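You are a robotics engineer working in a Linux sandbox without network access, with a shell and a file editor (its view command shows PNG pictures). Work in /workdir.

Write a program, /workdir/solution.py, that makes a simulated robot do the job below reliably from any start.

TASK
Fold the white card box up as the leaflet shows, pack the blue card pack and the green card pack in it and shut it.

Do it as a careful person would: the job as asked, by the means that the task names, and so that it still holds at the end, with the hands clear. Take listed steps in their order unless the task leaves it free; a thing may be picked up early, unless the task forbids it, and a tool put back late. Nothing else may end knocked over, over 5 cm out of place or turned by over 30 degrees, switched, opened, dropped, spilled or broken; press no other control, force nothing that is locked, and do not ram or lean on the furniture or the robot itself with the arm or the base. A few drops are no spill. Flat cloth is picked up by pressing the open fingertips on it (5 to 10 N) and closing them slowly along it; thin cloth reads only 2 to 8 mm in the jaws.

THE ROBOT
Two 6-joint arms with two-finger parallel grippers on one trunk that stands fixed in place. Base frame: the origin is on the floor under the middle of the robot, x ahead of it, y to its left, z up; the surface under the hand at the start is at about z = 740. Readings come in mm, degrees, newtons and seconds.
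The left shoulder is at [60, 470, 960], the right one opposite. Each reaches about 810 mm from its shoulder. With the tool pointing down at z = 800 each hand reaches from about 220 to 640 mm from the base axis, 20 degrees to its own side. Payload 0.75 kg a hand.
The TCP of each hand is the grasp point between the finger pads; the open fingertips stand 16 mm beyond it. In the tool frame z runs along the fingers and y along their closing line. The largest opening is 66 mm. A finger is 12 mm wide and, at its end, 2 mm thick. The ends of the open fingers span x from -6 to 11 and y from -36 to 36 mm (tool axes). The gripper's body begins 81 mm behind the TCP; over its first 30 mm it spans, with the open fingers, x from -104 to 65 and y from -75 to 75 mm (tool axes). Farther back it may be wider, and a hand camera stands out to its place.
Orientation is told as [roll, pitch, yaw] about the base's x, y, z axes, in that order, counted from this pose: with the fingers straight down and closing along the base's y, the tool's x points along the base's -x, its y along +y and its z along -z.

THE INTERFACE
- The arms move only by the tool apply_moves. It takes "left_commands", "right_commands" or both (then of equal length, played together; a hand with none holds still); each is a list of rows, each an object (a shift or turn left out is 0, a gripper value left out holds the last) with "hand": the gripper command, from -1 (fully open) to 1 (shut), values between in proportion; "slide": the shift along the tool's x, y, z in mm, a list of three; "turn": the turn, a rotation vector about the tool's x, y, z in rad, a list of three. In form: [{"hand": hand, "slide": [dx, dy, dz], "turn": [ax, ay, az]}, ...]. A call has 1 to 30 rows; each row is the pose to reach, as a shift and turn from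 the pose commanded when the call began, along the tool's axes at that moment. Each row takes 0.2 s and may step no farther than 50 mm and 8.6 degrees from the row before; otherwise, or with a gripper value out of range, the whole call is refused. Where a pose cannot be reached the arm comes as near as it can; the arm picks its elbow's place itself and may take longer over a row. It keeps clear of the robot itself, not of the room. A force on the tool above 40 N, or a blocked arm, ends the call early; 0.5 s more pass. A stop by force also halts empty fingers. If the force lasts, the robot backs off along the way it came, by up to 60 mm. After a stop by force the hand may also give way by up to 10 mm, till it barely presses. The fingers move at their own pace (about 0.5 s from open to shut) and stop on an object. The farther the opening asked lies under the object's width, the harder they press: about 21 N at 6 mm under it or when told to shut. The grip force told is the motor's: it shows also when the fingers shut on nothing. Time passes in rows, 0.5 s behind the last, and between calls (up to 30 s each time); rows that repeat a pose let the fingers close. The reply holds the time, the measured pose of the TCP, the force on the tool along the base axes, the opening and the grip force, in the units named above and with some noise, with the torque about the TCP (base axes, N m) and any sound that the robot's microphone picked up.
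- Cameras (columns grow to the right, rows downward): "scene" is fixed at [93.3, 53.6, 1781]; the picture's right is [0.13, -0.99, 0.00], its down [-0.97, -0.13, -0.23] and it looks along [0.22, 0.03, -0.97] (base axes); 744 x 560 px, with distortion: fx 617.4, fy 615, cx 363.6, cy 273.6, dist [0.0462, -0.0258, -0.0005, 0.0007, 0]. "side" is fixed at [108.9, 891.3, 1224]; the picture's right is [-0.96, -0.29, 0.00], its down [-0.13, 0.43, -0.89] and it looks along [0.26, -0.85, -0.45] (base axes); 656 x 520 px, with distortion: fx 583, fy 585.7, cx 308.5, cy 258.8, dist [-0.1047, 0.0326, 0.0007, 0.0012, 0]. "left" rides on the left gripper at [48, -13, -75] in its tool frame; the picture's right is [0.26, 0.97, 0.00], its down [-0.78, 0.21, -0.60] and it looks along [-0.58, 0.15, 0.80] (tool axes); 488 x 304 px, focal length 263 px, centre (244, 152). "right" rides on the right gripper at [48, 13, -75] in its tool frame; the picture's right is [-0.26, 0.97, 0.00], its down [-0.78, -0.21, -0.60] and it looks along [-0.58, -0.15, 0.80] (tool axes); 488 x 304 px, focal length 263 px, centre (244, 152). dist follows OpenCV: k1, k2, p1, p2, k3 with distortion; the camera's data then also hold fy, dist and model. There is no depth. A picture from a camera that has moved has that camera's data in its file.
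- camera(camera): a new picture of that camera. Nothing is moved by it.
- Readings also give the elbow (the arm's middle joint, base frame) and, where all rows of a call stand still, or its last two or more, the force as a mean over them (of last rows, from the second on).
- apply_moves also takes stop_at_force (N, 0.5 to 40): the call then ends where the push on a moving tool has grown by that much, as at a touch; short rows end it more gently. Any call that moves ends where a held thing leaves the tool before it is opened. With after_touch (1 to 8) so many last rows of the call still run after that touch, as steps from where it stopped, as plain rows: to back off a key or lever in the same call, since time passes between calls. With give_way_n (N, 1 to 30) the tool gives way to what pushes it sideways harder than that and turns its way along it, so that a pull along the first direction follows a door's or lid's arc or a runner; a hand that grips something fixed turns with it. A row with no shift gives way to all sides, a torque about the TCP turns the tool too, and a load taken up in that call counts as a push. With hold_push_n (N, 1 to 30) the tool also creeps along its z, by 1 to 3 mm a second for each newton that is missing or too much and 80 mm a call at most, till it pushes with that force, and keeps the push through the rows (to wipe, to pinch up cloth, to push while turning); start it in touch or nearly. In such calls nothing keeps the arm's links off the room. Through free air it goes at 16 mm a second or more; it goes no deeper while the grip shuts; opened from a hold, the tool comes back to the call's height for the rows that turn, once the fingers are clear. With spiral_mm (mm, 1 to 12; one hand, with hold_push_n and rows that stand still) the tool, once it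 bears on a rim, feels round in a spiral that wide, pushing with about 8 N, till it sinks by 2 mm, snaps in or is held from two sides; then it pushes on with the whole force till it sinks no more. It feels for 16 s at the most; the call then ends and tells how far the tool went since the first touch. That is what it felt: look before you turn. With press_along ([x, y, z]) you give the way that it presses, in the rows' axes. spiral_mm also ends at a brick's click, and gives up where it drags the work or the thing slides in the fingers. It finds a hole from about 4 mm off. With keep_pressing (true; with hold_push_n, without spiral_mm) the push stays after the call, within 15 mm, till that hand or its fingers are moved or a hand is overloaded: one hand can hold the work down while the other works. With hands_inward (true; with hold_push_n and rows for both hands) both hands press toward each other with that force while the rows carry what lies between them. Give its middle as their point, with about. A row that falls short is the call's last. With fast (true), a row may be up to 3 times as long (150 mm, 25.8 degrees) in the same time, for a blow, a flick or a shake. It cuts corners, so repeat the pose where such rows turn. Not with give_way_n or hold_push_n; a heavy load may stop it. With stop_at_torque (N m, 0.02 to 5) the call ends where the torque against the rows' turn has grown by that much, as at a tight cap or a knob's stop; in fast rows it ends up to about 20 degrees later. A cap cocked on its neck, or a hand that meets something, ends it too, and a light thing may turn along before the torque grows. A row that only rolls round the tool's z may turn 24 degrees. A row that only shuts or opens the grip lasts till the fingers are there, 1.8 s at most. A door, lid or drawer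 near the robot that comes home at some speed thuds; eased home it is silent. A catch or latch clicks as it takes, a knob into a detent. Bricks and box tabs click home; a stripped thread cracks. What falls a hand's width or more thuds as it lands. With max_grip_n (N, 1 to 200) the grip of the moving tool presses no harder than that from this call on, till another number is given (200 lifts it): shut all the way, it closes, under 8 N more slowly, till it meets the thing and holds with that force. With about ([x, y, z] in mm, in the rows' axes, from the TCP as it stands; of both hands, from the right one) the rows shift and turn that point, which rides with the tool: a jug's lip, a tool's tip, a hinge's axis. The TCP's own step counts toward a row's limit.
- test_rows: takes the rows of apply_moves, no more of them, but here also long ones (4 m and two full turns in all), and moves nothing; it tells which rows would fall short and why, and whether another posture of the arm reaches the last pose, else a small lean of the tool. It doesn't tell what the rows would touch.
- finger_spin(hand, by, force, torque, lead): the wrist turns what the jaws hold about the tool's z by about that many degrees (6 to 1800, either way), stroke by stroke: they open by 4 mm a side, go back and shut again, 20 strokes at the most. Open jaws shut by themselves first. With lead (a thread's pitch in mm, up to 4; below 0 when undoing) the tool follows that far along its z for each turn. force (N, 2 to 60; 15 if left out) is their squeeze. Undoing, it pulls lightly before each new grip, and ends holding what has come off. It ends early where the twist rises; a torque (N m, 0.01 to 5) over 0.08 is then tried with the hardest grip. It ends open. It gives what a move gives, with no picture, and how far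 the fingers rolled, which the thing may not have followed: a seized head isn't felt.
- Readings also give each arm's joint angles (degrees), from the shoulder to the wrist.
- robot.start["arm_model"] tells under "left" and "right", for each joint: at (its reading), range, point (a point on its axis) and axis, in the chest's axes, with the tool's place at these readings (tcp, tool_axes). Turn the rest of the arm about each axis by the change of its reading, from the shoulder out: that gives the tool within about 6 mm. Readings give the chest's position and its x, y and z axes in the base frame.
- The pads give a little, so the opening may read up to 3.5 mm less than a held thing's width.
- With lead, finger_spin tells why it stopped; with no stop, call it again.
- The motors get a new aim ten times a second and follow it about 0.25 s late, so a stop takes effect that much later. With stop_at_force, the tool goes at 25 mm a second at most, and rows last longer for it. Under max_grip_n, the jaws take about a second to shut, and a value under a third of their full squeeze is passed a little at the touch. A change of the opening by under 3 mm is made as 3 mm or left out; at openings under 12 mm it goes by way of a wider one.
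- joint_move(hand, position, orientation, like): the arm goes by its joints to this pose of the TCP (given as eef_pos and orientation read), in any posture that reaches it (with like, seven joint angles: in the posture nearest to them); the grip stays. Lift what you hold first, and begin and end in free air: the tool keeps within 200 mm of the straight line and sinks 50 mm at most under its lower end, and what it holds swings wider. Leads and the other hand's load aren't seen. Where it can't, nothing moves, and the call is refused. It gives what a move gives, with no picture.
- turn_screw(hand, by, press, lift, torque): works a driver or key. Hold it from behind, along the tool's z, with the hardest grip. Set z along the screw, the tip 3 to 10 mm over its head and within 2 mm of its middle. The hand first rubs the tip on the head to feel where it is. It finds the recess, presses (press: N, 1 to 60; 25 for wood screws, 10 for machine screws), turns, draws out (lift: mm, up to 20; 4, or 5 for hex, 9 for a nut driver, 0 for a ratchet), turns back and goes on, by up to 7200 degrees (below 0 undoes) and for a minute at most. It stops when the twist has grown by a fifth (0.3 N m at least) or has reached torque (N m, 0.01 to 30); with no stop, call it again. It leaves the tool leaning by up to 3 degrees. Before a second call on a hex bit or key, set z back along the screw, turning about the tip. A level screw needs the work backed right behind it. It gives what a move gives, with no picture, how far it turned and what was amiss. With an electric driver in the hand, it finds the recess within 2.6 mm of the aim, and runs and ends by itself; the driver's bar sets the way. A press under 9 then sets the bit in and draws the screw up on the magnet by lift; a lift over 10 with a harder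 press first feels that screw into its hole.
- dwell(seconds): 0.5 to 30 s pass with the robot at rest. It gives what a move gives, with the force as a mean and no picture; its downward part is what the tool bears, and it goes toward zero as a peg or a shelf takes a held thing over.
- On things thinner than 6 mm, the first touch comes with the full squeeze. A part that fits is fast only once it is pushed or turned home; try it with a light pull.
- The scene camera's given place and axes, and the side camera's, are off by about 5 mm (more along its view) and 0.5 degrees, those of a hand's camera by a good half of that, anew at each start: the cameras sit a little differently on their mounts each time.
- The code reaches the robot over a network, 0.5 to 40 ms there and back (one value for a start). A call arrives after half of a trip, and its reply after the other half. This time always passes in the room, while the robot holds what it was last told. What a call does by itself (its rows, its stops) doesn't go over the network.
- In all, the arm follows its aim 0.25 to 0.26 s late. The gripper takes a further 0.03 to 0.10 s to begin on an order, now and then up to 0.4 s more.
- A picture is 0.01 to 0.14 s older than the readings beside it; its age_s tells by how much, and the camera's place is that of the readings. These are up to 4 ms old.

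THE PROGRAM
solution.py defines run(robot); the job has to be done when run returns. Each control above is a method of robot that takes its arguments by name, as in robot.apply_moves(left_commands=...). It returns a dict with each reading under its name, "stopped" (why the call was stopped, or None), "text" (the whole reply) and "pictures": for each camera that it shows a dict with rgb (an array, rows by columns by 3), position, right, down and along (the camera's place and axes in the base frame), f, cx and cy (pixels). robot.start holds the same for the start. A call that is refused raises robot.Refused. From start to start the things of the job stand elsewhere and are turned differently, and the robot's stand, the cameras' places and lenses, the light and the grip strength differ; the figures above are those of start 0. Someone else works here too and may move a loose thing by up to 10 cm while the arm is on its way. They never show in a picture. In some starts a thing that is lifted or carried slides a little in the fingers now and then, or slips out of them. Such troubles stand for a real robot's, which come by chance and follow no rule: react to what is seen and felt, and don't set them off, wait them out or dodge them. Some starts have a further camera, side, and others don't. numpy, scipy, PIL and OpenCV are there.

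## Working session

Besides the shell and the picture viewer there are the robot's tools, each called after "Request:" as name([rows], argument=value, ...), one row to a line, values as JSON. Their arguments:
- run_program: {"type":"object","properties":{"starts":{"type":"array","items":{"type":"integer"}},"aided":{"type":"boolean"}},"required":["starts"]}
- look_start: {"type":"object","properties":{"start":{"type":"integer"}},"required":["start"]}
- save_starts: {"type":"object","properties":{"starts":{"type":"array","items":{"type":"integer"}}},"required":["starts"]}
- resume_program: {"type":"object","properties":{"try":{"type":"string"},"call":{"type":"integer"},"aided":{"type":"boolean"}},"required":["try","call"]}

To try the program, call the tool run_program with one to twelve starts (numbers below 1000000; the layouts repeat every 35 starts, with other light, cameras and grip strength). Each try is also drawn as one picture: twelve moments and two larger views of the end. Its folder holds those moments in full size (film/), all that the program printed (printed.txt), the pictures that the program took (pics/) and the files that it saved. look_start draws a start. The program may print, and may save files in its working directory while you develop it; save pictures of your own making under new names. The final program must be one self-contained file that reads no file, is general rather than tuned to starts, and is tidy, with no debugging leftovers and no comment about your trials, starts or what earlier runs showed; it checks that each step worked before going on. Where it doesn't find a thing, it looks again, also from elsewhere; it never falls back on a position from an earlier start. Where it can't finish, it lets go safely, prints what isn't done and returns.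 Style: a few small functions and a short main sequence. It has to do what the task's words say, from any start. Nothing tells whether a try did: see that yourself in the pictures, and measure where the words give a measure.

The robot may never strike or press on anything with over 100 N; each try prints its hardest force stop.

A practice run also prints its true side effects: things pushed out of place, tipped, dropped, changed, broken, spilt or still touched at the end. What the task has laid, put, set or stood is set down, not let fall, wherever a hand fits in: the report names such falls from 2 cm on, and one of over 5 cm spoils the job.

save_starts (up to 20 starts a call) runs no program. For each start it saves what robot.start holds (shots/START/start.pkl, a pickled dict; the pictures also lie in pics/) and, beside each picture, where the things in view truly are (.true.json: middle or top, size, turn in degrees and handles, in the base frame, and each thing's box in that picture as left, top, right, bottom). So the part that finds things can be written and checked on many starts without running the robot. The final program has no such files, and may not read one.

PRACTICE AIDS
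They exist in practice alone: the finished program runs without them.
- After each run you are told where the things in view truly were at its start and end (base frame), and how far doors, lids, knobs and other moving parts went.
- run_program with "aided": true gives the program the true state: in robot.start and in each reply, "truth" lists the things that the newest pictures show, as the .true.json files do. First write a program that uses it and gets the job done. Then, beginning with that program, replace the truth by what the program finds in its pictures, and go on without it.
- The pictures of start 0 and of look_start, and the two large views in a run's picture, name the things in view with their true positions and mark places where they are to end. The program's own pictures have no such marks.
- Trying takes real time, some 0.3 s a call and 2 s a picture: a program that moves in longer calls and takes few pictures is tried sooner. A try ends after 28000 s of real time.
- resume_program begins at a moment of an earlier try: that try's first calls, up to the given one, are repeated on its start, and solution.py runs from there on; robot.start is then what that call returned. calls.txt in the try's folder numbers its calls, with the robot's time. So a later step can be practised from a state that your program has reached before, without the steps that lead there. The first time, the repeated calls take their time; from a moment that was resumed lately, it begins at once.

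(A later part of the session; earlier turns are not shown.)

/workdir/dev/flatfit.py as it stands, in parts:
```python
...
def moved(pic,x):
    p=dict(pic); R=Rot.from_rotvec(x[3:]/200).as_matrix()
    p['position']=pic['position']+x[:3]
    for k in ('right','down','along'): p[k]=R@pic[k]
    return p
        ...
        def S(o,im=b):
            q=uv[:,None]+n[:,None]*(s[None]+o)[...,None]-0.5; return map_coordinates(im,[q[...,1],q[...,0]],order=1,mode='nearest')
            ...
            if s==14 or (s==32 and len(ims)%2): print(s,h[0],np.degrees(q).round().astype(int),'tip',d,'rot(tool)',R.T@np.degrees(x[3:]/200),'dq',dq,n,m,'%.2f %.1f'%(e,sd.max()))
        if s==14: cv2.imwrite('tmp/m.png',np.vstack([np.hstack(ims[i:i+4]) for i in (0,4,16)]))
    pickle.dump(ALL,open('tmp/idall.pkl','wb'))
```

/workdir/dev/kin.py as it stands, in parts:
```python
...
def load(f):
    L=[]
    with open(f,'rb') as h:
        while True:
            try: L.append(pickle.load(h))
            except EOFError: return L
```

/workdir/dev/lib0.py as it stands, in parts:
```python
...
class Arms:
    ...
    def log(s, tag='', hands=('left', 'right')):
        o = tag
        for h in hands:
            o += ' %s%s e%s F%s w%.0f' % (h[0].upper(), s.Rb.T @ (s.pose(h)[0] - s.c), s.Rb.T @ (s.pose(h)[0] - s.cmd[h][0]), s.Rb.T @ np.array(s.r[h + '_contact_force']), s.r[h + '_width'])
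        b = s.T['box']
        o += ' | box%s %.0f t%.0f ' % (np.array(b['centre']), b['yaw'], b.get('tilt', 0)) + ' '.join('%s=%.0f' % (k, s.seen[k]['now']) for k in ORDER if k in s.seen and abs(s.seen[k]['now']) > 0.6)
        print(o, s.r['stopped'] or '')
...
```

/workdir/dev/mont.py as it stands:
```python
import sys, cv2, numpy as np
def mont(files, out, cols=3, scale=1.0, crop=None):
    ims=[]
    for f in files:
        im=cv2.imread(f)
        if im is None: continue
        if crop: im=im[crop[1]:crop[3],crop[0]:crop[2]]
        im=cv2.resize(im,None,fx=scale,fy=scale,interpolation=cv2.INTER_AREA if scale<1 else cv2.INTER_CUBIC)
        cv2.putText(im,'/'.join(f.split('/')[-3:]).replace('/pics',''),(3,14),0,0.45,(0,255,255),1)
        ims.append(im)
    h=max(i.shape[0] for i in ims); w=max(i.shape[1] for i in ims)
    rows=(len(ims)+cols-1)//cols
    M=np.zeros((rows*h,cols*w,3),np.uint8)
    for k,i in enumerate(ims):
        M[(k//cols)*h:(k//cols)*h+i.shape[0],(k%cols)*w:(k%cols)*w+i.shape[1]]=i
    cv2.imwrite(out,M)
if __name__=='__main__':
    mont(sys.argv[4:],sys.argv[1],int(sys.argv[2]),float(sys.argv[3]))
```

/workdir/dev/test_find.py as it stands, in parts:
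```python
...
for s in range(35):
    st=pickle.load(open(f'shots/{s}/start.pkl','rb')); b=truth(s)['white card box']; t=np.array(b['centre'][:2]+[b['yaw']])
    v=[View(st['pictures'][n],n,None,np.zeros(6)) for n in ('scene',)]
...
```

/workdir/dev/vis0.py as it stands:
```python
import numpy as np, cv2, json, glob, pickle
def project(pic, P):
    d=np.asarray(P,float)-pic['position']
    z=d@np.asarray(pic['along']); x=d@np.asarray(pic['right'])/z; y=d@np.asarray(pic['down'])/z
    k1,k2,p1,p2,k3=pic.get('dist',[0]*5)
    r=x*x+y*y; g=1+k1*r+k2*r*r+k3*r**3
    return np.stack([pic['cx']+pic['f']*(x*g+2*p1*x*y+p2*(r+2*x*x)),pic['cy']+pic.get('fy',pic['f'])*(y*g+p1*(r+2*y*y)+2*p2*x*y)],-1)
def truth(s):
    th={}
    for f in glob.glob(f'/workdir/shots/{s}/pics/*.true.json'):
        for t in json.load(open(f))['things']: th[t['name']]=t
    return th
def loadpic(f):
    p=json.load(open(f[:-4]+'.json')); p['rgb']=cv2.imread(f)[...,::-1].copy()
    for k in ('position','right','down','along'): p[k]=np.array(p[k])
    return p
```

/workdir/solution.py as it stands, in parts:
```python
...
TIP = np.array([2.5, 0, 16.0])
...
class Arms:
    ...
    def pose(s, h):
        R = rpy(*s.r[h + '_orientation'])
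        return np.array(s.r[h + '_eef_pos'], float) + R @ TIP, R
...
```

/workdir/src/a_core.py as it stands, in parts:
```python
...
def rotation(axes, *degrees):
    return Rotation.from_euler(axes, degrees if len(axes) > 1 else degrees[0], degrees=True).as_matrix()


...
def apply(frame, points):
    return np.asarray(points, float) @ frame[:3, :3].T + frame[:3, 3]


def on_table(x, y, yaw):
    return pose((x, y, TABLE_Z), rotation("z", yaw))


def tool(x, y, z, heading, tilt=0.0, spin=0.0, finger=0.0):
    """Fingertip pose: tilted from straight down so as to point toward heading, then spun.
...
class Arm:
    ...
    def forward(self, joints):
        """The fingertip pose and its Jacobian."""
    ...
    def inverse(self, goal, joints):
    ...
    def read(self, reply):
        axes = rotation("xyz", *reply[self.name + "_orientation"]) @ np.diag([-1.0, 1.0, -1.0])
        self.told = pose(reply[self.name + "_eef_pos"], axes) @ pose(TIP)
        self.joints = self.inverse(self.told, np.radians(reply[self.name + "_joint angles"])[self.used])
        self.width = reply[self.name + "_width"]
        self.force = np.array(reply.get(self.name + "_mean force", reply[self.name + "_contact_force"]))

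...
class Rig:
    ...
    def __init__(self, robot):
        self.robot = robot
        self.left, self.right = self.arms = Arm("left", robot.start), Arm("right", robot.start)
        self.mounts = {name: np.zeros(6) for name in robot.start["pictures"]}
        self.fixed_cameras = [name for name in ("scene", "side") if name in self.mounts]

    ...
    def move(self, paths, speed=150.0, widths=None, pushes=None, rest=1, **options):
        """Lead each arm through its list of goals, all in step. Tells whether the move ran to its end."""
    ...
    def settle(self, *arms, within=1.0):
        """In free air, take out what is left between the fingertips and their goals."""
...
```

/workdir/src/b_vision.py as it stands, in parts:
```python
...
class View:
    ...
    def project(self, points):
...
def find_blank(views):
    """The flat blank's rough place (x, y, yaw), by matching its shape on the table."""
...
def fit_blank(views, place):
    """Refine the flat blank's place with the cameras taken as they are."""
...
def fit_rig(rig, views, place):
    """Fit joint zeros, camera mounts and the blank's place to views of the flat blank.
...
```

```bash
cd /workdir; python3 - <<'E'
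import sys; sys.path.insert(0,'dev')
from flatfit import *
pics=[pickle.load(open(f'shots/{s}/start.pkl','rb'))['pictures'][k] for s in range(35) for k in ('scene','side')]
xs=np.arange(120,260,2.);zs=np.arange(750,880,2.);ys=np.arange(-300,300,20.)
G=np.stack(np.meshgrid(xs,ys,zs,indexing='ij'),-1); S=0
for p in pics:
    g=np.log(cv2.GaussianBlur(p['rgb'][...,0].astype(np.float32),(0,0),1.2)+15); m=np.minimum(np.hypot(cv2.Sobel(g,-1,1,0),cv2.Sobel(g,-1,0,1)),0.6)
    uv=project(p,G); S=S+map_coordinates(m,[uv[...,1],uv[...,0]],order=1).mean(1)*(4 if p['position'][0]>350 else 1)
from scipy.ndimage import maximum_filter
for i,j in sorted(zip(*np.where(S==maximum_filter(S,9))),key=lambda a:-S[a])[:4]: print(xs[i],zs[j],S[i,j])
print([(s,truth(s)['leaflet']['centre'][:2],truth(s)['leaflet']['yaw']) for s in range(35) if 'leaflet' in truth(s)])
ims=[]
for s in range(35):
    p=pics[2*s]
    y,x=np.meshgrid(np.arange(700,-560,-4.),np.arange(760,100,-4.))
    uv=project(p,np.stack([x,y,0*x+740],-1)).astype(np.float32)
    im=cv2.remap(p['rgb'],uv,None,1)[...,::-1].copy()
    for X in (200,500,550): cv2.line(im,(0,(760-X)//4),(315,(760-X)//4),(0,0,255))
    cv2.line(im,(175,0),(175,200),(0,0,255)); cv2.putText(im,str(s),(0,14),0,0.5,(0,255,255)); ims.append(im)
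ims.append(0*im)
cv2.imwrite('tmp/m.png',np.vstack([np.hstack(ims[i:i+6]) for i in range(0,36,6)]))
E
```

```text
186.0 764.0 37.360462
186.0 778.0 37.312286
176.0 834.0 31.821692
216.0 802.0 30.488846
[(4, [659.0, 261.0], -88.0), (18, [657.0, 202.0], -82.0), (24, [608.0, 99.0], -91.0)]
```

View /workdir/tmp/m.png

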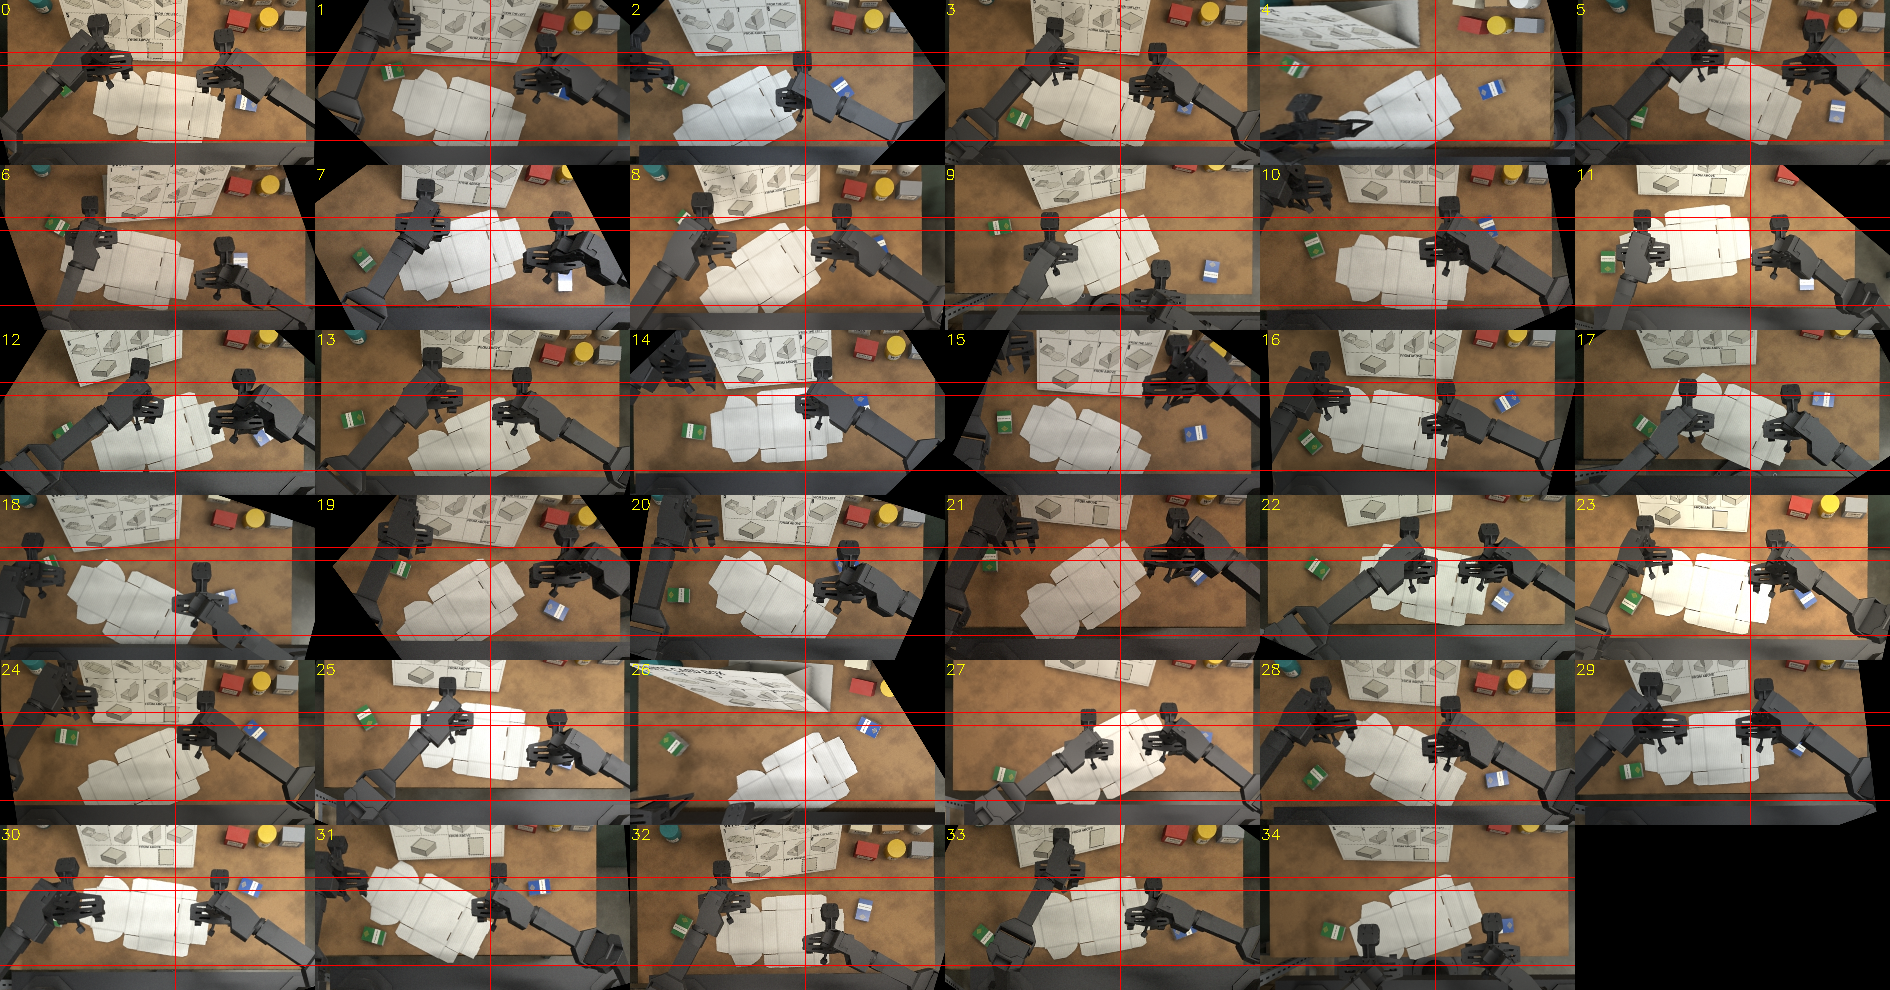

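```bash
cd /workdir; cat > src/c_setup.py <<'E'


# ---------------------------------------------------------------- getting ready

def shifted(goal, x=0.0, y=0.0, z=0.0):
    return pose((x, y, z)) @ goal


def lowered(goal, z):
    """The goal at that height at which the fingertips' lowest corner is z above the table."""
    return shifted(goal, z=TABLE_Z + z + 4.9 * abs(goal[2, 0]) - goal[2, 3])


def park(rig, *arms):
    goals = {rig.left: tool(330, 520, 960, -20), rig.right: tool(330, -470, 960, 20)}
    rig.move({arm: goals[arm] for arm in arms or rig.arms}, 200)


def calibrate(rig, place):
    """Look at the flat blank from many postures and fit the arms and cameras to what is seen."""
    postures = [(0, 150, 110, 60, 20, 20), (20, 100, 90, 80, 5, -60), (0, 130, 130, 85, -15, 0),
                (10, 110, 80, 70, 25, 80), (-10, 190, 70, 90, 35, 0), (0, 60, 120, 60, 10, 130)]
    views = [rig.look(name) for name in rig.fixed_cameras]
    for arm, side in ((rig.left, -1), (rig.right, 1)):
        for x, y, z, heading, tilt, spin in postures:
            goal = tool(340 + x, place[1] / 2 - side * y, TABLE_Z + z, side * heading, tilt, side * spin)
            rig.move({arm: goal}, 200, widths={arm: OPEN}, rest=3)
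            views.append(rig.look(arm.name))
        park(rig, arm)
    place, agreement = fit_rig(rig, views, place)
    note("calibrated", place, agreement, np.degrees(rig.left.zero), np.degrees(rig.right.zero))
    return place
E
cat > dev/hooks.py <<'E'


# ================================================================ development hooks
import pickle, glob, os, json
np.set_printoptions(suppress=True, precision=1, linewidth=220)
SH = {'white card box': 'box', 'wall top': 'rim', 'front wall': 'F', 'inner wall': 'in', 'right front ear': 'eFF', 'left front ear': 'eNF', 'right back ear': 'eFB', 'left back ear': 'eNB',
      'lid': 'lid', 'right side': 'SF', 'left side': 'SN', 'back wall': 'B', 'right lid wing': 'wF', 'left lid wing': 'wN', 'lid flap': 'flap'}
ORDER = 'SF SN eFF eNF eFB eNB F rim in B lid wF wN flap'.split()
TRUTH = {}
def note(*a):
    with open('log.txt', 'a') as f: print(*a, file=f)
def boxpts(x0, x1, y0, y1, z0, z1, d=8):
    g = np.stack(np.meshgrid(*[np.linspace(a, b, int((b - a) / d) + 2) for a, b in ((x0, x1), (y0, y1), (z0, z1))]), -1).reshape(-1, 3)
    return g[((g == [x0, y0, z0]) | (g == [x1, y1, z1])).any(1)]
BODY = np.concatenate([boxpts(-33, 35, -75, 75, -108, -76), boxpts(-108, -58, -22, 22, -143, -95), boxpts(-58, 22, -16, 16, -135, -108), boxpts(-30, 30, -38, 38, -200, -130)]) - TIP
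def hand_points(arm, width):
    s = 13 if arm.name == 'right' else -13
    P = [BODY, boxpts(42, 66, s - 11, s + 13, -95, -69) - TIP]
    for z in np.arange(0, 93, 4.0):
        x0, x1 = np.interp(z, [0, 66, 75, 92], [-4.8, -28, -20, -20]), np.interp(z, [0, 26, 55, 64, 75, 92], [4.9, 10.3, 19, 28, 20, 20])
        y0, y1 = 0.09 * min(z, 70), np.interp(z, [0, 26, 50, 70], [1.5, 12.2, 21, 25])
        for sg in (1, -1): P.append([(x, sg * (width / 2 + y), -z) for x in np.linspace(x0, x1, 5) for y in (y0, (y0 + y1) / 2, y1)])
    return np.concatenate(P)
def clearance(rig, poses=None, widths=None):
    from scipy.spatial import cKDTree
    P = [apply(poses[i] if poses else a.pose, hand_points(a, widths[i] if widths else a.width)) for i, a in enumerate(rig.arms)]
    out = {'hands': cKDTree(P[0]).query(P[1])[0].min()}
    for p, n in zip(P, 'LR'):
        out[n + 'plate'] = np.hypot(np.maximum(p[:, 0] - 176, 0), np.maximum(np.abs(p[:, 2] - 808) - 26, 0)).min()
        out[n + 'leaf'] = np.maximum((500 - p[:, 0]) * 0.81 + (p[:, 2] - 740) * 0.59, -115 - p[:, 1]).min()
        out[n + 'table'] = p[:len(BODY) + 60, 2].min() - 740
    return out
class Spy:
    def __init__(s, robot): s.r = robot; s.start = robot.start; s.Refused = robot.Refused; s.t = robot.start.get('t', 0); s.n = 0; s.seen = {}; s.take(robot.start)
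    def take(s, r):
        if 't' in r: s.t = r['t']; s.seen = {}; s.last = {k: v for k, v in r.items() if k not in ('pictures', 'truth')}
        for t in r.get('truth', []):
            k = SH.get(t['name'].replace('white card box ', ''), t['name']); TRUTH[k] = s.seen[k] = t
    def __getattr__(s, name):
        def call(**kw):
            r = getattr(s.r, name)(**kw); s.n += 1; s.take(r)
            if name != 'camera':
                extra = [l for l in r['text'].split('\n') if not l.startswith(('t:', 'left_', 'right_', 'chest')) and 'joints allow' not in l]
                if extra: note('   !! call', s.n, str(extra)[:330])
            return r
        return call
def angles(rig):
    s = rig.robot.seen; o = ''
    if 'box' in s: o = 'box%s %.0f t%.0f ' % (np.array(s['box']['centre']).astype(int), s['box']['yaw'], s['box'].get('tilt', 0))
    return o + ' '.join('%s=%.0f' % (k, s[k]['now']) for k in ORDER if k in s and abs(s[k]['now']) > 0.9)
def show(rig, tag, *arms, cams=(), frame=None):
    for c in cams:
        if c in rig.mounts: rig.look(c)
    F = np.linalg.inv(frame) if frame is not None else pose((0, 0, -740))
    o = '%d %s' % (rig.robot.n, tag)
    for a in arms:
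        o += ' %s%s e%s F%s w%.0f' % (a.name[0].upper(), (F @ a.pose)[:3, 3], F[:3, :3] @ (a.pose - a.goal)[:3, 3], a.force.round().astype(int), a.width)
    note(o, '|', angles(rig))
_send = Rig.send
def send(rig, *a):
    ok = _send(rig, *a)
    c = {k: int(v) for k, v in clearance(rig).items() if v < 8}
    if c: note('   near', rig.robot.n, c)
    with open('trace.pkl', 'ab') as f:
        pickle.dump(dict(n=rig.robot.n, t=rig.robot.t, truth=dict(rig.robot.seen), moved=[x.name for x in a[0]], **{x.name: {k: getattr(x, k) for k in 'joints zero goal_joints drag trim push force width goal pose command'.split()} for x in rig.arms}), f)
    return ok
Rig.send = send
_look = Rig.look
def look(rig, name):
    v = _look(rig, name); v.n = rig.robot.n
    with open('views.pkl', 'ab') as f:
        pickle.dump(dict(n=v.n, name=name, frame=v.frame, carrier=v.carrier, truth=dict(rig.robot.seen), arms=[(a.joints + a.zero, a.width) for a in rig.arms]), f)
    return v
Rig.look = look
def checkpoint(rig, tag, **extra):
    r = rig.robot.dwell(seconds=0.5)
    d = dict(arms=[dict(a.__dict__) for a in rig.arms], mounts=rig.mounts, fixed=rig.fixed_cameras, extra=extra, n=rig.robot.n, truth=TRUTH, more={k: v for k, v in rig.__dict__.items() if k not in ('robot', 'arms', 'left', 'right')})
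    pickle.dump(d, open('cp_%.1f_%.1f_%.1f.pkl' % (r['t'], r['left_eef_pos'][0], r['right_eef_pos'][0]), 'wb'))
    note('CHECKPOINT', tag, 'call', rig.robot.n, 't', r['t'])
def begin(robot):
    spy = Spy(robot); r = robot.start
    if r['t'] == 0: return Rig(spy), None
    key = lambda f: np.abs(np.array(os.path.basename(f)[3:-4].split('_'), float) - (r['t'], r['left_eef_pos'][0], r['right_eef_pos'][0])).sum()
    f = min(sorted(glob.glob('/workdir/runs/*/cp_*.pkl'), reverse=True), key=key); d = pickle.load(open(f, 'rb')); note('resumed', f, key(f))
    rig = Rig.__new__(Rig); rig.__dict__.update(d['more']); rig.robot = spy; spy.n = d['n']
    for k, v in d['truth'].items(): TRUTH.setdefault(k, v)
    rig.left, rig.right = rig.arms = Arm.__new__(Arm), Arm.__new__(Arm)
    for a, s in zip(rig.arms, d['arms']): a.__dict__.update(s); a.read(r)
    return rig, d['extra']
E
cat > dev/build.sh <<'E'
#!/bin/bash
# dev/build.sh experiment.py
cd /workdir; cat src/[a-y]_*.py dev/hooks.py $1 > solution.py; python3 -m py_compile solution.py
E
chmod +x dev/build.sh
cat > dev/x1.py <<'E'
def run(robot):
    rig, st = begin(robot); L, R = rig.arms
    if not st:
        park(rig)
        views = [rig.look('scene')]
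        place = calibrate(rig, fit_blank(views, find_blank(views)))
        checkpoint(rig, 'cal', place=place)
    else: place = st['place']
    B = on_table(*place); show(rig, 'start')
    hold = lowered(B @ tool(20, 62, 0, -75, 30), CARD)
    def edge(r, a, dz=0):
        a = np.radians(a)
        return B @ pose((86.4 + r * np.cos(a), -45, r * np.sin(a) + 2.6 + dz), rotation('y', 12)) @ tool(0, 0, 0, 90, 28, 0, -33)
    rig.move({L: shifted(hold, z=40), R: edge(68, 0, 40)}, widths={L: 0})
    rig.move({L: shifted(hold, z=6), R: edge(68, 0, 6)}, 60); show(rig, 'above', L, R, frame=B)
    rig.settle(L, R); show(rig, 'settled', L, R, frame=B)
    rig.move({L: hold, R: edge(68, 0)}, 30, pushes={L: np.array([0, 0, -12.]), R: np.array([0, 0, -3.])}, rest=2); show(rig, 'down', L, R, frame=B, cams=['right'])
    rig.move({R: edge(58, 0)}, 20, pushes={R: np.array([-4, 0, -1.])}, rest=2); show(rig, 'in', L, R, frame=B, cams=['right'])
    for a in (5, 10, 15, 20, 30, 40, 50, 60, 75, 90, 105):
        rig.move({R: edge(58, a)}, 20, pushes={R: -4 * np.array([np.cos(np.radians(a)), 0, np.sin(np.radians(a))])}, rest=2); show(rig, 'a%d' % a, R, frame=B, cams=['side', 'right'] if a % 30 == 0 else [])
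    rig.move({R: shifted(R.goal, z=50)}, 60, pushes={R: np.zeros(3)}); show(rig, 'off', R, frame=B, cams=['side'])
    for i in range(3):
        rig.robot.dwell(seconds=5); show(rig, 'wait')
E
dev/build.sh dev/x1.py
```

```text
(no output)
```

Request:
run_program(starts=[10], aided=true)

```text
start 10: the program ran to its end; ended at 123 s after 63 calls; force stops 0; side effects: order box is still touched; picture: runs/007_start10/film.png
truly, at the start (base frame, mm): white card box middle [325.0, 65.0, 741.0], turned -7.0 degrees; blue card pack middle [506.0, -212.0, 748.0], turned 19.0 degrees; white card box inside top [325.0, 67.0, 743.0], turned -7.0 degrees; green card pack middle [441.0, 472.0, 748.0], turned 21.0 degrees; white card box right lid wing middle [454.0, 256.0, 741.0], turned to 0.0 degrees (shut 90.0, open 0.0); white card box lid flap middle [362.0, 358.0, 741.0], turned to 0.0 degrees (shut 90.0, open 0.0); white card box lid middle [350.0, 265.0, 741.0], turned to -0.0 degrees (shut 90.0, open 0.0); white card box right back ear middle [452.0, 151.0, 741.0], turned to 0.0 degrees (shut 90.0, open 0.0); white card box front wall middle [312.0, -37.0, 741.0], turned to -0.0 degrees (shut 90.0, open 0.0); white card box wall top middle [308.0, -69.0, 741.0], turned to -0.0 degrees (shut 90.0, open 0.0); white card box inner wall middle [305.0, -101.0, 741.0], turned to -0.0 degrees (shut 90.0, open 0.0); white card box left front ear middle [198.0, -20.0, 741.0], turned to -0.0 degrees (shut 90.0, open 0.0); white card box back wall middle [338.0, 168.0, 741.0], turned to -0.0 degrees (shut 90.0, open 0.0); white card box left lid wing middle [248.0, 281.0, 741.0], turned to 0.0 degrees (shut 90.0, open 0.0); white card box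 left side middle [211.0, 80.0, 741.0], turned to -0.0 degrees (shut 90.0, open 0.0); white card box right front ear middle [427.0, -48.0, 741.0], turned to -0.0 degrees (shut 90.0, open 0.0)
truly, at the end (base frame, mm): white card box middle [322.0, 66.0, 741.0], turned -9.0 degrees; blue card pack middle [506.0, -212.0, 748.0], turned 19.0 degrees; white card box inside top [322.0, 67.0, 743.0], turned -9.0 degrees; green card pack middle [441.0, 472.0, 748.0], turned 21.0 degrees; white card box back wall middle [338.0, 168.0, 742.0], turned to 0.0 degrees (shut 90.0, open 0.0); white card box right back ear middle [452.0, 147.0, 742.0], turned to 0.3 degrees (shut 90.0, open 0.0); white card box right side middle [436.0, 48.0, 742.0], turned to 0.0 degrees (shut 90.0, open 0.0); white card box lid middle [353.0, 264.0, 742.0], turned to -0.1 degrees (shut 90.0, open 0.0); white card box left back ear middle [224.0, 183.0, 742.0], turned to 1.0 degrees (shut 90.0, open 0.0); white card box front wall middle [306.0, -36.0, 741.0], turned to -0.0 degrees (shut 90.0, open 0.0); white card box left side middle [208.0, 84.0, 742.0], turned to 0.0 degrees (shut 90.0, open 0.0); white card box right front ear middle [421.0, -51.0, 742.0], turned to -0.0 degrees (shut 90.0, open 0.0); white card box wall top middle [301.0, -68.0, 742.0], turned to 0.0 degrees (shut 90.0, open 0.0); white card box right lid wing middle [457.0, 252.0, 742.0], turned to 0.0 degrees (shut 90.0, open 0.0); white card box inner wall middle [296.0, -100.0, 742.0], turned to 0.0 degrees (shut 90.0, open 0.0); white card box left lid wing middle [251.0, 284.0, 742.0], turned to -0.0 degrees (shut 90.0, open 0.0)
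truly, parts that move: white card box right lid wing turns from 90 (shut) to 0 (open) degrees: 0 at the start, 0 to 0 on the way, 0 at the end; white card box lid flap turns from 90 (shut) to 0 (open) degrees: 0 at the start, 0 to 0 on the way, 0 at the end; white card box lid turns from 90 (shut) to 0 (open) degrees: -0 at the start, -0.1 to -0 on the way, -0.1 at the end; white card box right back ear turns from 90 (shut) to 0 (open) degrees: 0 at the start, 0 to 0.3 on the way, 0.3 at the end; white card box front wall turns from 90 (shut) to 0 (open) degrees: -0 at the start, -0 to -0 on the way, -0 at the end; white card box wall top turns from 90 (shut) to 0 (open) degrees: -0 at the start, -0 to -0 on the way, 0 at the end; white card box inner wall turns from 90 (shut) to 0 (open) degrees: -0 at the start, -0 to -0 on the way, 0 at the end; white card box left front ear turns from 90 (shut) to 0 (open) degrees: -0 at the start, -0 to -0 on the way, -0 at the end
```

```bash
cd /workdir; cat $(ls -d runs/* | tail -1)/log.txt
```

```text
calibrated [329.   67.1  -7.1] 0.8924731182795699 [ 0.1  0.2 -0.2 -0.8 -0.7  2.3] [-0.5  0.3 -0.7  1.8 -0.3 -3. ]
CHECKPOINT cal call 31 t 75.7
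31 start | box[325  65 741] -7 t0 
33 above L[19.1 67.8 11.8] e[-0.9  5.8  0.7] F[-1  1  1] w0 R[122.2 -50.2  14.1] e[ 0.1 -5.2 -1.4] F[-1  0  1] w66 | box[325  65 741] -7 t0 
37 settled L[20.5 60.5 11.7] e[ 0.5 -1.5  0.6] F[0 0 0] w0 R[122.6 -45.   14.7] e[ 0.5  0.  -0.8] F[-4 -4  1] w66 | box[325  65 741] -7 t0 
39 down L[17.4 62.3  5.4] e[-2.6  0.3  0.3] F[-2  2 16] w0 R[122.9 -46.4   9.3] e[ 0.8 -1.4 -0.2] F[0 0 4] w66 | box[325  65 741] -7 t0 
41 in L[17.3 62.3  5.5] e[-2.7  0.3  0.4] F[-1  1 18] w0 R[112.3 -48.2   9.6] e[ 0.2 -3.2  0.2] F[9 3 2] w66 | box[325  65 741] -7 t0 
42 a5 R[111.6 -48.7   9.6] e[-0.3 -3.7 -4.9] F[ 8  1 -1] w66 | box[325  66 741] -7 t0 
43 a10 R[111.  -49.3  10.9] e[-0.2 -4.3 -8.6] F[ 9  3 -3] w66 | box[324  66 741] -8 t0 SF=1
44 a15 R[109.9 -50.6  14.5] e[-0.3 -5.6 -9.9] F[ 9  3 -4] w66 | box[324  66 741] -8 t0 SF=5
45 a20 R[108.4 -51.4  17.2] e[ -0.2  -6.4 -12.1] F[10  3 -4] w66 | box[323  66 741] -8 t0 SF=7
48 a30 R[ 81.2 -39.6  26.7] e[-23.1   5.4 -11.8] F[ 4  4 -2] w66 | box[322  66 741] -9 t0 eNB=1
49 a40 R[ 79.2 -42.   34.2] e[-19.3   3.  -12.6] F[ 4  4 -2] w66 | box[322  66 741] -9 t0 eNB=1
50 a50 R[ 75.5 -44.8  40.4] e[-15.9   0.2 -13.5] F[ 4  4 -2] w66 | box[322  66 741] -9 t0 eNB=1
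53 a60 R[ 70.  -46.8  46.5] e[-13.1  -1.8 -13.2] F[ 4  4 -2] w66 | box[322  66 741] -9 t0 eNB=1
54 a75 R[ 61.  -49.2  52.3] e[ -8.2  -4.2 -13.2] F[ 4  4 -2] w66 | box[322  66 741] -9 t0 eNB=1
57 a90 R[ 51.7 -50.5  55.1] e[ -2.4  -5.5 -12.3] F[ 4  4 -2] w66 | box[322  66 741] -9 t0 eNB=1
58 a105 R[ 42.6 -53.2  54.7] e[  3.5  -8.2 -10.8] F[ 4  4 -2] w66 | box[322  66 741] -9 t0 eNB=1
60 off R[ 39.9 -44.8 112. ] e[ 0.8  0.2 -3.5] F[ 0  0 -3] w66 | box[322  66 741] -9 t0 eNB=1
61 wait | box[322  66 741] -9 t0 eNB=1
62 wait | box[322  66 741] -9 t0 eNB=1
63 wait | box[322  66 741] -9 t0 eNB=1
```

```bash
cd /workdir; d=$(ls -d runs/* | tail -1); python3 dev/mont.py tmp/m.png 3 1.0 $(ls $d/pics/*.png | tail -9 | head -4) $d/film/11*
```

```text
(no output)
```

View /workdir/tmp/m.png

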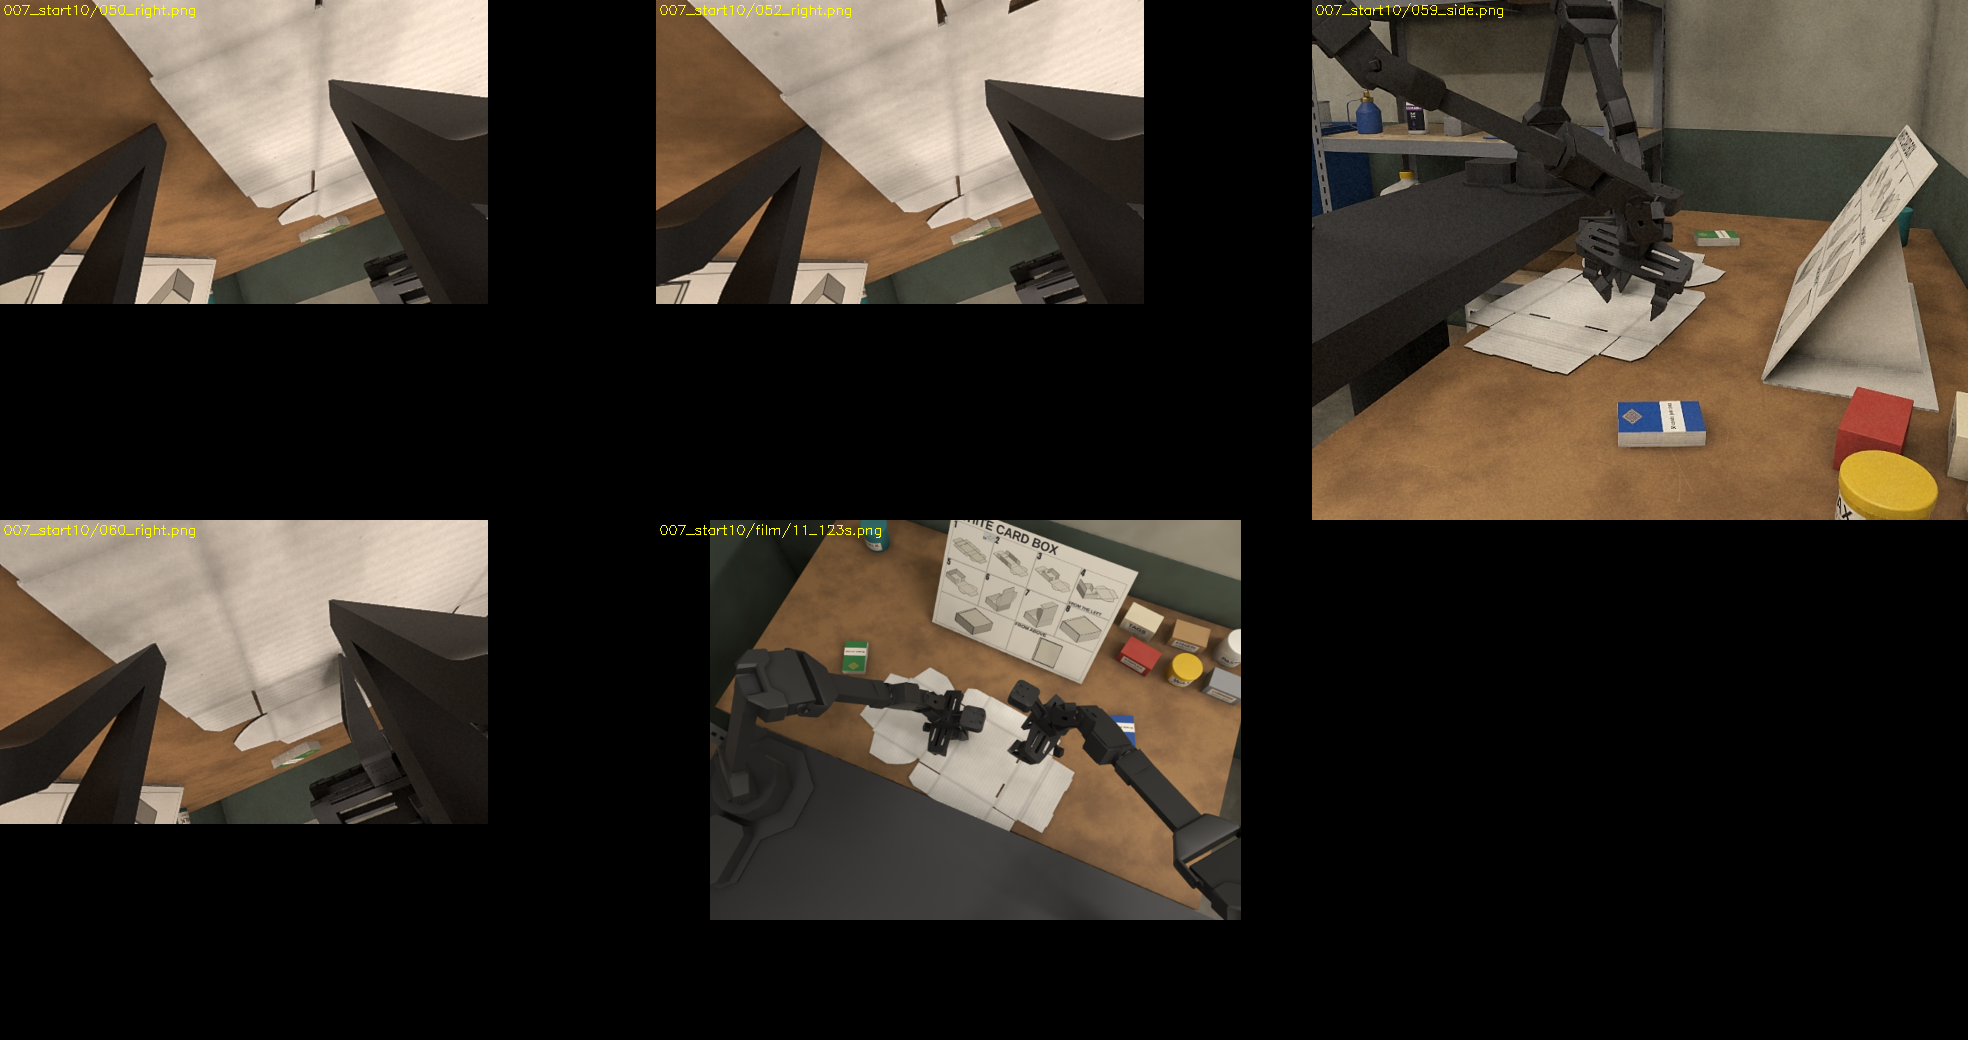

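```bash
cd /workdir; cat > dev/env.py <<'E'
import sys,pickle,time,glob,os; sys.path.insert(0,'/workdir/dev')
from vis0 import truth, loadpic
from kin import load
for _f in sorted(glob.glob('/workdir/src/[a-y]_*.py'))+['/workdir/dev/hooks.py']: exec(compile(open(_f).read(),_f,'exec'))
note=print
class FakeR: pass
def mkrig(s=10):
    r=FakeR(); r.start=pickle.load(open(f'/workdir/shots/{s%35}/start.pkl','rb')); return Rig(r)
def lastrun(k=1): return sorted(glob.glob('/workdir/runs/*'))[-k]
E
python3 - <<'E'
exec(open('dev/env.py').read())
np.set_printoptions(precision=2)
rig=mkrig(); a=rig.right; last=None
for t in load(lastrun()+'/trace.pkl'):
    if 'right' not in t['moved']: continue
    d=t['right']; qc=a.inverse(d['command'],d['joints'])
    print(t['n'],np.degrees(d['joints']).round().astype(int),'dcmd',np.degrees(qc-(qc if last is None else last)).round(1),'err',np.degrees(d['joints']-qc),'drag',np.degrees(d['drag'][1:3]),d['force'].round(1)); last=qc
E
```

```text
1 [  0 -14 121   0  73 -20] dcmd [0. 0. 0. 0. 0. 0.] err [-0.48 -0.74 -0.53 -0.07  1.51 -0.66] drag [0.6  0.45] [0.3 0.  0.7]
18 [ 50  15 111   6  34 -34] dcmd [ 50.1  29.8 -11.7   5.9 -38.6 -14.2] err [-0.1  -0.99  0.59 -0.2   1.44 -0.06] drag [ 0.6  -0.45] [-1.6 -2.2  0.5]
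20 [52 34 82  3 59 31] dcmd [  1.9  18.4 -29.4  -3.1  26.2  65. ] err [-0.   -1.11  1.44  0.09  0.38 -0.38] drag [ 0.6  -0.45] [-2.5 -2.9  0.3]
22 [ 56  37  69  -7  87 -27] dcmd [  4.4   3.1 -12.6  -9.8  27.  -58.2] err [-0.2  -0.48  1.02  0.27  0.5   0.06] drag [ 0.43 -0.45] [-2.1 -3.3 -0.5]
24 [  50   23  108   18   26 -114] dcmd [ -6.2 -14.4  39.4  25.2 -60.4 -86.9] err [-0.04 -0.59  0.61 -0.04  0.8  -0.12] drag [0.07 0.45] [1.  1.6 0.2]
26 [  36   17  126   61   31 -106] dcmd [-14.8  -6.2  17.5  45.2   4.6   5.7] err [-0.08 -0.46  0.4  -2.35  0.52  2.16] drag [-0.6   0.45] [ 2.3  2.  -2.2]
28 [  58   31   82    0   57 -132] dcmd [ 22.3  14.7 -45.  -63.   26.6 -23.9] err [-0.06 -1.1   1.48  0.05  0.5   0.18] drag [ 0.6  -0.45] [-2.5 -3.7  0.2]
30 [  0 -14 121   0  73 -21] dcmd [-57.7 -46.5  40.8  -0.4  14.6 112.5] err [-0.51  0.16 -0.25  0.06  1.51 -0.73] drag [-0.6  -0.45] [ 0.3  0.5 -1.5]
32 [ 43  53  60  30  56 -49] dcmd [ 42.5  68.7 -63.   30.1 -14.8 -29.7] err [-0.1  -0.97  2.02 -0.06 -0.27 -0.02] drag [ 0.6  -0.45] [-3.7 -2.7  0.5]
33 [ 43  56  60  31  54 -51] dcmd [-0.   3.5  0.   1.3 -3.  -2.3] err [-0.1  -1.23  1.97 -0.44  0.14  0.39] drag [ 0.6  -0.43] [-1.2 -0.5  0.8]
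34 [ 43  57  58  32  55 -52] dcmd [ 0.1  0.9 -1.9  0.4  1.1 -0.4] err [-0.2  -1.09  2.05 -0.08  0.02 -0.05] drag [ 0.6  -0.43] [-3.5 -4.4  1.1]
35 [ 43  58  58  32  55 -52] dcmd [ 0.1 -0.1 -0.1 -0.4  0.1  0.4] err [-0.32 -0.85  1.79  0.16  0.2  -0.22] drag [ 0.6  -0.43] [-5.  -3.9  1.3]
38 [ 43  58  58  31  54 -53] dcmd [ 0.   1.   0.1 -0.4 -0.4 -0.4] err [-0.3  -1.64  2.18  0.37 -0.19 -0.74] drag [ 0.6  -0.45] [-0.4 -0.4  4. ]
40 [ 43  56  61  32  53 -53] dcmd [ 2.8 -2.8  4.   1.6 -1.2 -0.3] err [-2.46 -0.37  1.24 -0.48 -0.08 -0.48] drag [-0.6   0.45] [8.9 3.2 1.7]
42 [ 43  56  61  32  53 -53] dcmd [ 0.  -0.7  0.1 -0.1  0.4  0.3] err [-2.47  0.3   1.14 -0.47 -0.2  -0.63] drag [-0.6   0.45] [ 7.8  0.9 -0.6]
43 [ 43  56  62  32  54 -52] dcmd [ 0.  -0.6  0.3 -0.2  0.3  0.3] err [-2.48  0.7   0.98 -0.41 -0.27 -0.66] drag [-0.6   0.45] [ 9.3  3.2 -2.8]
44 [ 43  55  62  32  54 -52] dcmd [ 0.1 -0.7  0.4 -0.2  0.2  0.3] err [-2.55  0.59  1.4  -0.1  -0.5  -0.97] drag [-0.6   0.45] [ 9.3  3.2 -3.6]
45 [ 43  55  63  32  54 -52] dcmd [ 0.1 -0.7  0.5 -0.2  0.2  0.3] err [-2.57  0.91  1.07 -0.13 -0.14 -0.91] drag [-0.6   0.45] [ 9.6  3.2 -3.8]
46 [ 46  53  64  31  54 -50] dcmd [ 0.2 -1.5  1.2 -0.3  0.1  0.6] err [ 0.05  0.66  1.32 -0.06 -0.08  0.06] drag [-0.6   0.45] [ 4.3  4.2 -2. ]
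49 [ 46  52  66  31  54 -50] dcmd [ 0.3 -1.6  1.5 -0.3 -0.2  0.5] err [-0.19  0.68  1.33  0.18 -0.05 -0.13] drag [-0.6   0.45] [ 4.1  3.9 -2.3]
50 [ 46  50  67  31  54 -50] dcmd [ 0.3 -1.6  1.8 -0.2 -0.4  0.5] err [-0.29  0.81  1.01 -0.16  0.43 -0.04] drag [-0.6   0.45] [ 4.4  4.2 -2.3]
51 [ 47  48  69  31  53 -49] dcmd [ 0.4 -1.6  1.9 -0.1 -0.7  0.4] err [-0.29  0.54  1.43  0.02  0.14 -0.1 ] drag [-0.6   0.45] [ 3.6  3.6 -1.8]
54 [ 48  46  72  31  52 -49] dcmd [ 0.7 -2.2  3.1 -0.  -1.5  0.5] err [-0.25  0.62  1.21 -0.09  0.39 -0.05] drag [-0.6   0.45] [ 4.2  4.2 -1.6]
55 [ 48  45  75  31  51 -48] dcmd [ 0.8 -1.9  3.1  0.2 -1.9  0.3] err [-0.26  0.87  0.61 -0.14  0.92  0.14] drag [-0.6   0.45] [ 3.6  3.8 -1.9]
58 [ 49  43  78  31  48 -48] dcmd [ 0.9 -1.4  3.   0.5 -2.2  0.1] err [-0.15  0.47  1.12 -0.63  0.41  0.31] drag [-0.6   0.45] [ 3.7  4.1 -1.9]
59 [ 50  38  76  29  53 -43] dcmd [ 0.5 -5.  -3.2 -2.1  5.6  4.7] err [-0.26  0.66  1.73 -0.13  0.1   0.3 ] drag [-0.6  -0.45] [-0.4  0.2 -2.9]
```

```bash
cd /workdir; python3 - <<'E'
exec(open('dev/env.py').read())
np.set_printoptions(precision=2)
rig=mkrig(); a=rig.right; last=None; G=a.told@np.linalg.inv(a.command)
for t in load(lastrun()+'/trace.pkl'):
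    if 'right' not in t['moved']: continue
    d=t['right']; qc=a.inverse(G@d['command'],d['joints']); J=a.forward(d['joints'])[1]
    print(t['n'],'dcmd',np.degrees(qc-(qc if last is None else last)).round(1),'err',np.degrees(d['joints']-qc),(a.forward(d['joints'])[0]-G@d['command'])[:3,3].round(1),d['force'].round(1),(J[:3,:3].T@d['force']/1000).round(1)); last=qc
E
```

```text
1 dcmd [0. 0. 0. 0. 0. 0.] err [-0.38 -0.29  0.34  0.94 -0.32 -0.85] [-0.6  1.6 -0.4] [0.3 0.  0.7] [ 0.  -0.2 -0.3]
18 dcmd [ 50.1  29.6 -10.2   6.4 -39.3 -14.1] err [-0.   -0.37  0.02  0.31  0.33 -0.37] [-0.9  0.   2.4] [-1.6 -2.2  0.5] [-0.1  0.   0.8]
20 dcmd [  2.   18.5 -29.   -2.9  25.7  64.7] err [ 0.06 -0.59  0.43  0.32 -0.21 -0.44] [-1.5  0.6  3.2] [-2.5 -2.9  0.3] [0.1 0.3 1.2]
22 dcmd [  4.4   3.2 -12.6  -9.7  26.9 -58.3] err [-0.17 -0.03  0.01  0.38 -0.03  0.12] [-0.  0.  0.] [-2.1 -3.3 -0.5] [-0.2  0.6  1.3]
24 dcmd [ -6.3 -14.7  39.3  24.4 -60.1 -86.1] err [ 0.06  0.08 -0.22  0.91 -0.05 -0.9 ] [-0.4  2.6  0.9] [1.  1.6 0.2] [ 0.  -0.4 -0.8]
26 dcmd [-15.1  -6.5  17.4  43.6   4.1   7.3] err [ 0.24  0.53 -0.33  0.23  0.11 -0.19] [-0.7  2.2 -1.9] [ 2.3  2.  -2.2] [-0.2  0.4 -0.7]
28 dcmd [ 22.6  15.3 -44.9 -60.5  26.9 -26.2] err [-0.03 -0.65  0.62  0.15 -0.18  0.16] [-1.  -1.4  2.7] [-2.5 -3.7  0.2] [0.1 0.3 1.4]
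30 dcmd [-57.7 -46.5  39.   -1.3  15.8 112.7] err [-0.44  0.55  0.68  1.07 -0.32 -0.92] [-2.3  1.8 -6.1] [ 0.3  0.5 -1.5] [0.1 0.4 0.3]
32 dcmd [ 42.5  68.3 -60.1  30.7 -16.7 -29.9] err [ 0.06 -0.11  0.08  0.33 -0.22  0.01] [-0.2  1.5  1.3] [-3.7 -2.7  0.5] [0.7 0.5 1.2]
33 dcmd [-0.   3.4  0.3  1.3 -3.1 -2.4] err [ 0.07 -0.27 -0.22 -0.1   0.32  0.51] [0.1 1.3 3.8] [-1.2 -0.5  0.8] [ 0.4 -0.2  0.1]
34 dcmd [ 0.1  0.9 -1.9  0.5  1.  -0.4] err [-0.03 -0.11 -0.22  0.23  0.24  0.11] [0.3 1.1 2.6] [-3.5 -4.4  1.1] [-0.   0.5  1.4]
35 dcmd [ 0.1 -0.1 -0.1 -0.4  0.1  0.4] err [-0.14  0.13 -0.48  0.48  0.41 -0.06] [0.8 1.  1.8] [-5.  -3.9  1.3] [0.9 0.5 1.6]
38 dcmd [-0.   1.   0.2 -0.4 -0.5 -0.4] err [-0.12 -0.63 -0.16  0.67  0.06 -0.56] [2.3 3.  8.4] [-0.4 -0.4  4. ] [ 0.  -2.3 -1.1]
40 dcmd [ 2.8 -2.7  3.8  1.6 -1.1 -0.2] err [-2.31  0.55 -0.91 -0.19  0.07 -0.38] [ 21.6 -12.8  -1.1] [8.9 3.2 1.7] [-3.  -2.9 -3.4]
42 dcmd [ 0.  -0.7  0.1 -0.1  0.4  0.4] err [-2.32  1.2  -0.96 -0.18 -0.07 -0.55] [ 20.7 -14.   -7.5] [ 7.8  0.9 -0.6] [-3.4 -1.  -1.9]
43 dcmd [ 0.  -0.6  0.2 -0.2  0.3  0.3] err [-2.33  1.58 -1.08 -0.1  -0.17 -0.59] [ 20.5 -14.2 -10.6] [ 9.3  3.2 -2.8] [-3.2 -0.2 -2.1]
44 dcmd [ 0.1 -0.6  0.3 -0.2  0.3  0.3] err [-2.4   1.46 -0.6   0.21 -0.42 -0.92] [ 20.  -14.9 -11.3] [ 9.3  3.2 -3.6] [-3.2  0.3 -1.8]
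45 dcmd [ 0.1 -0.7  0.4 -0.2  0.2  0.3] err [-2.43  1.75 -0.89  0.2  -0.08 -0.88] [ 19.6 -15.2 -12.9] [ 9.6  3.2 -3.8] [-3.3  0.4 -1.8]
46 dcmd [ 0.2 -1.4  1.1 -0.4  0.2  0.6] err [ 0.18  1.47 -0.54  0.28 -0.07  0.05] [ -2.9   0.6 -11.6] [ 4.3  4.2 -2. ] [-0.6 -0.  -1.4]
49 dcmd [ 0.3 -1.5  1.4 -0.3 -0.1  0.6] err [-0.06  1.45 -0.44  0.54 -0.09 -0.19] [ -1.4  -0.5 -11.6] [ 4.1  3.9 -2.3] [-0.6  0.3 -1.1]
50 dcmd [ 0.4 -1.6  1.7 -0.2 -0.4  0.5] err [-0.16  1.55 -0.66  0.22  0.34 -0.14] [ -0.7  -1.8 -11.8] [ 4.4  4.2 -2.3] [-0.7  0.2 -1.3]
51 dcmd [ 0.4 -1.5  1.9 -0.1 -0.6  0.5] err [-0.17  1.25 -0.16  0.42 -0.   -0.24] [ -1.1  -2.1 -11.1] [ 3.6  3.6 -1.8] [-0.5  0.2 -1.1]
54 dcmd [ 0.7 -2.2  3.  -0.  -1.4  0.6] err [-0.14  1.29 -0.27  0.32  0.19 -0.25] [ -1.4  -2.  -10.9] [ 4.2  4.2 -1.6] [-0.6 -0.1 -1.5]
55 dcmd [ 0.8 -1.8  3.1  0.2 -1.8  0.4] err [-0.15  1.51 -0.79  0.3   0.67 -0.11] [ -1.1  -1.1 -10.4] [ 3.6  3.8 -1.9] [-0.5  0.2 -1.2]
58 dcmd [ 0.9 -1.4  2.9  0.5 -2.2  0.1] err [-0.05  1.1  -0.24 -0.17  0.13  0.02] [-0.9 -2.1 -9.7] [ 3.7  4.1 -1.9] [-0.5  0.1 -1.3]
59 dcmd [ 0.6 -4.9 -3.5 -2.1  5.8  4.7] err [-0.19  1.16  0.69  0.33 -0.36 -0.05] [ -1.6  -4.  -14.8] [-0.4  0.2 -2.9] [0.3 1.6 1. ]
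```

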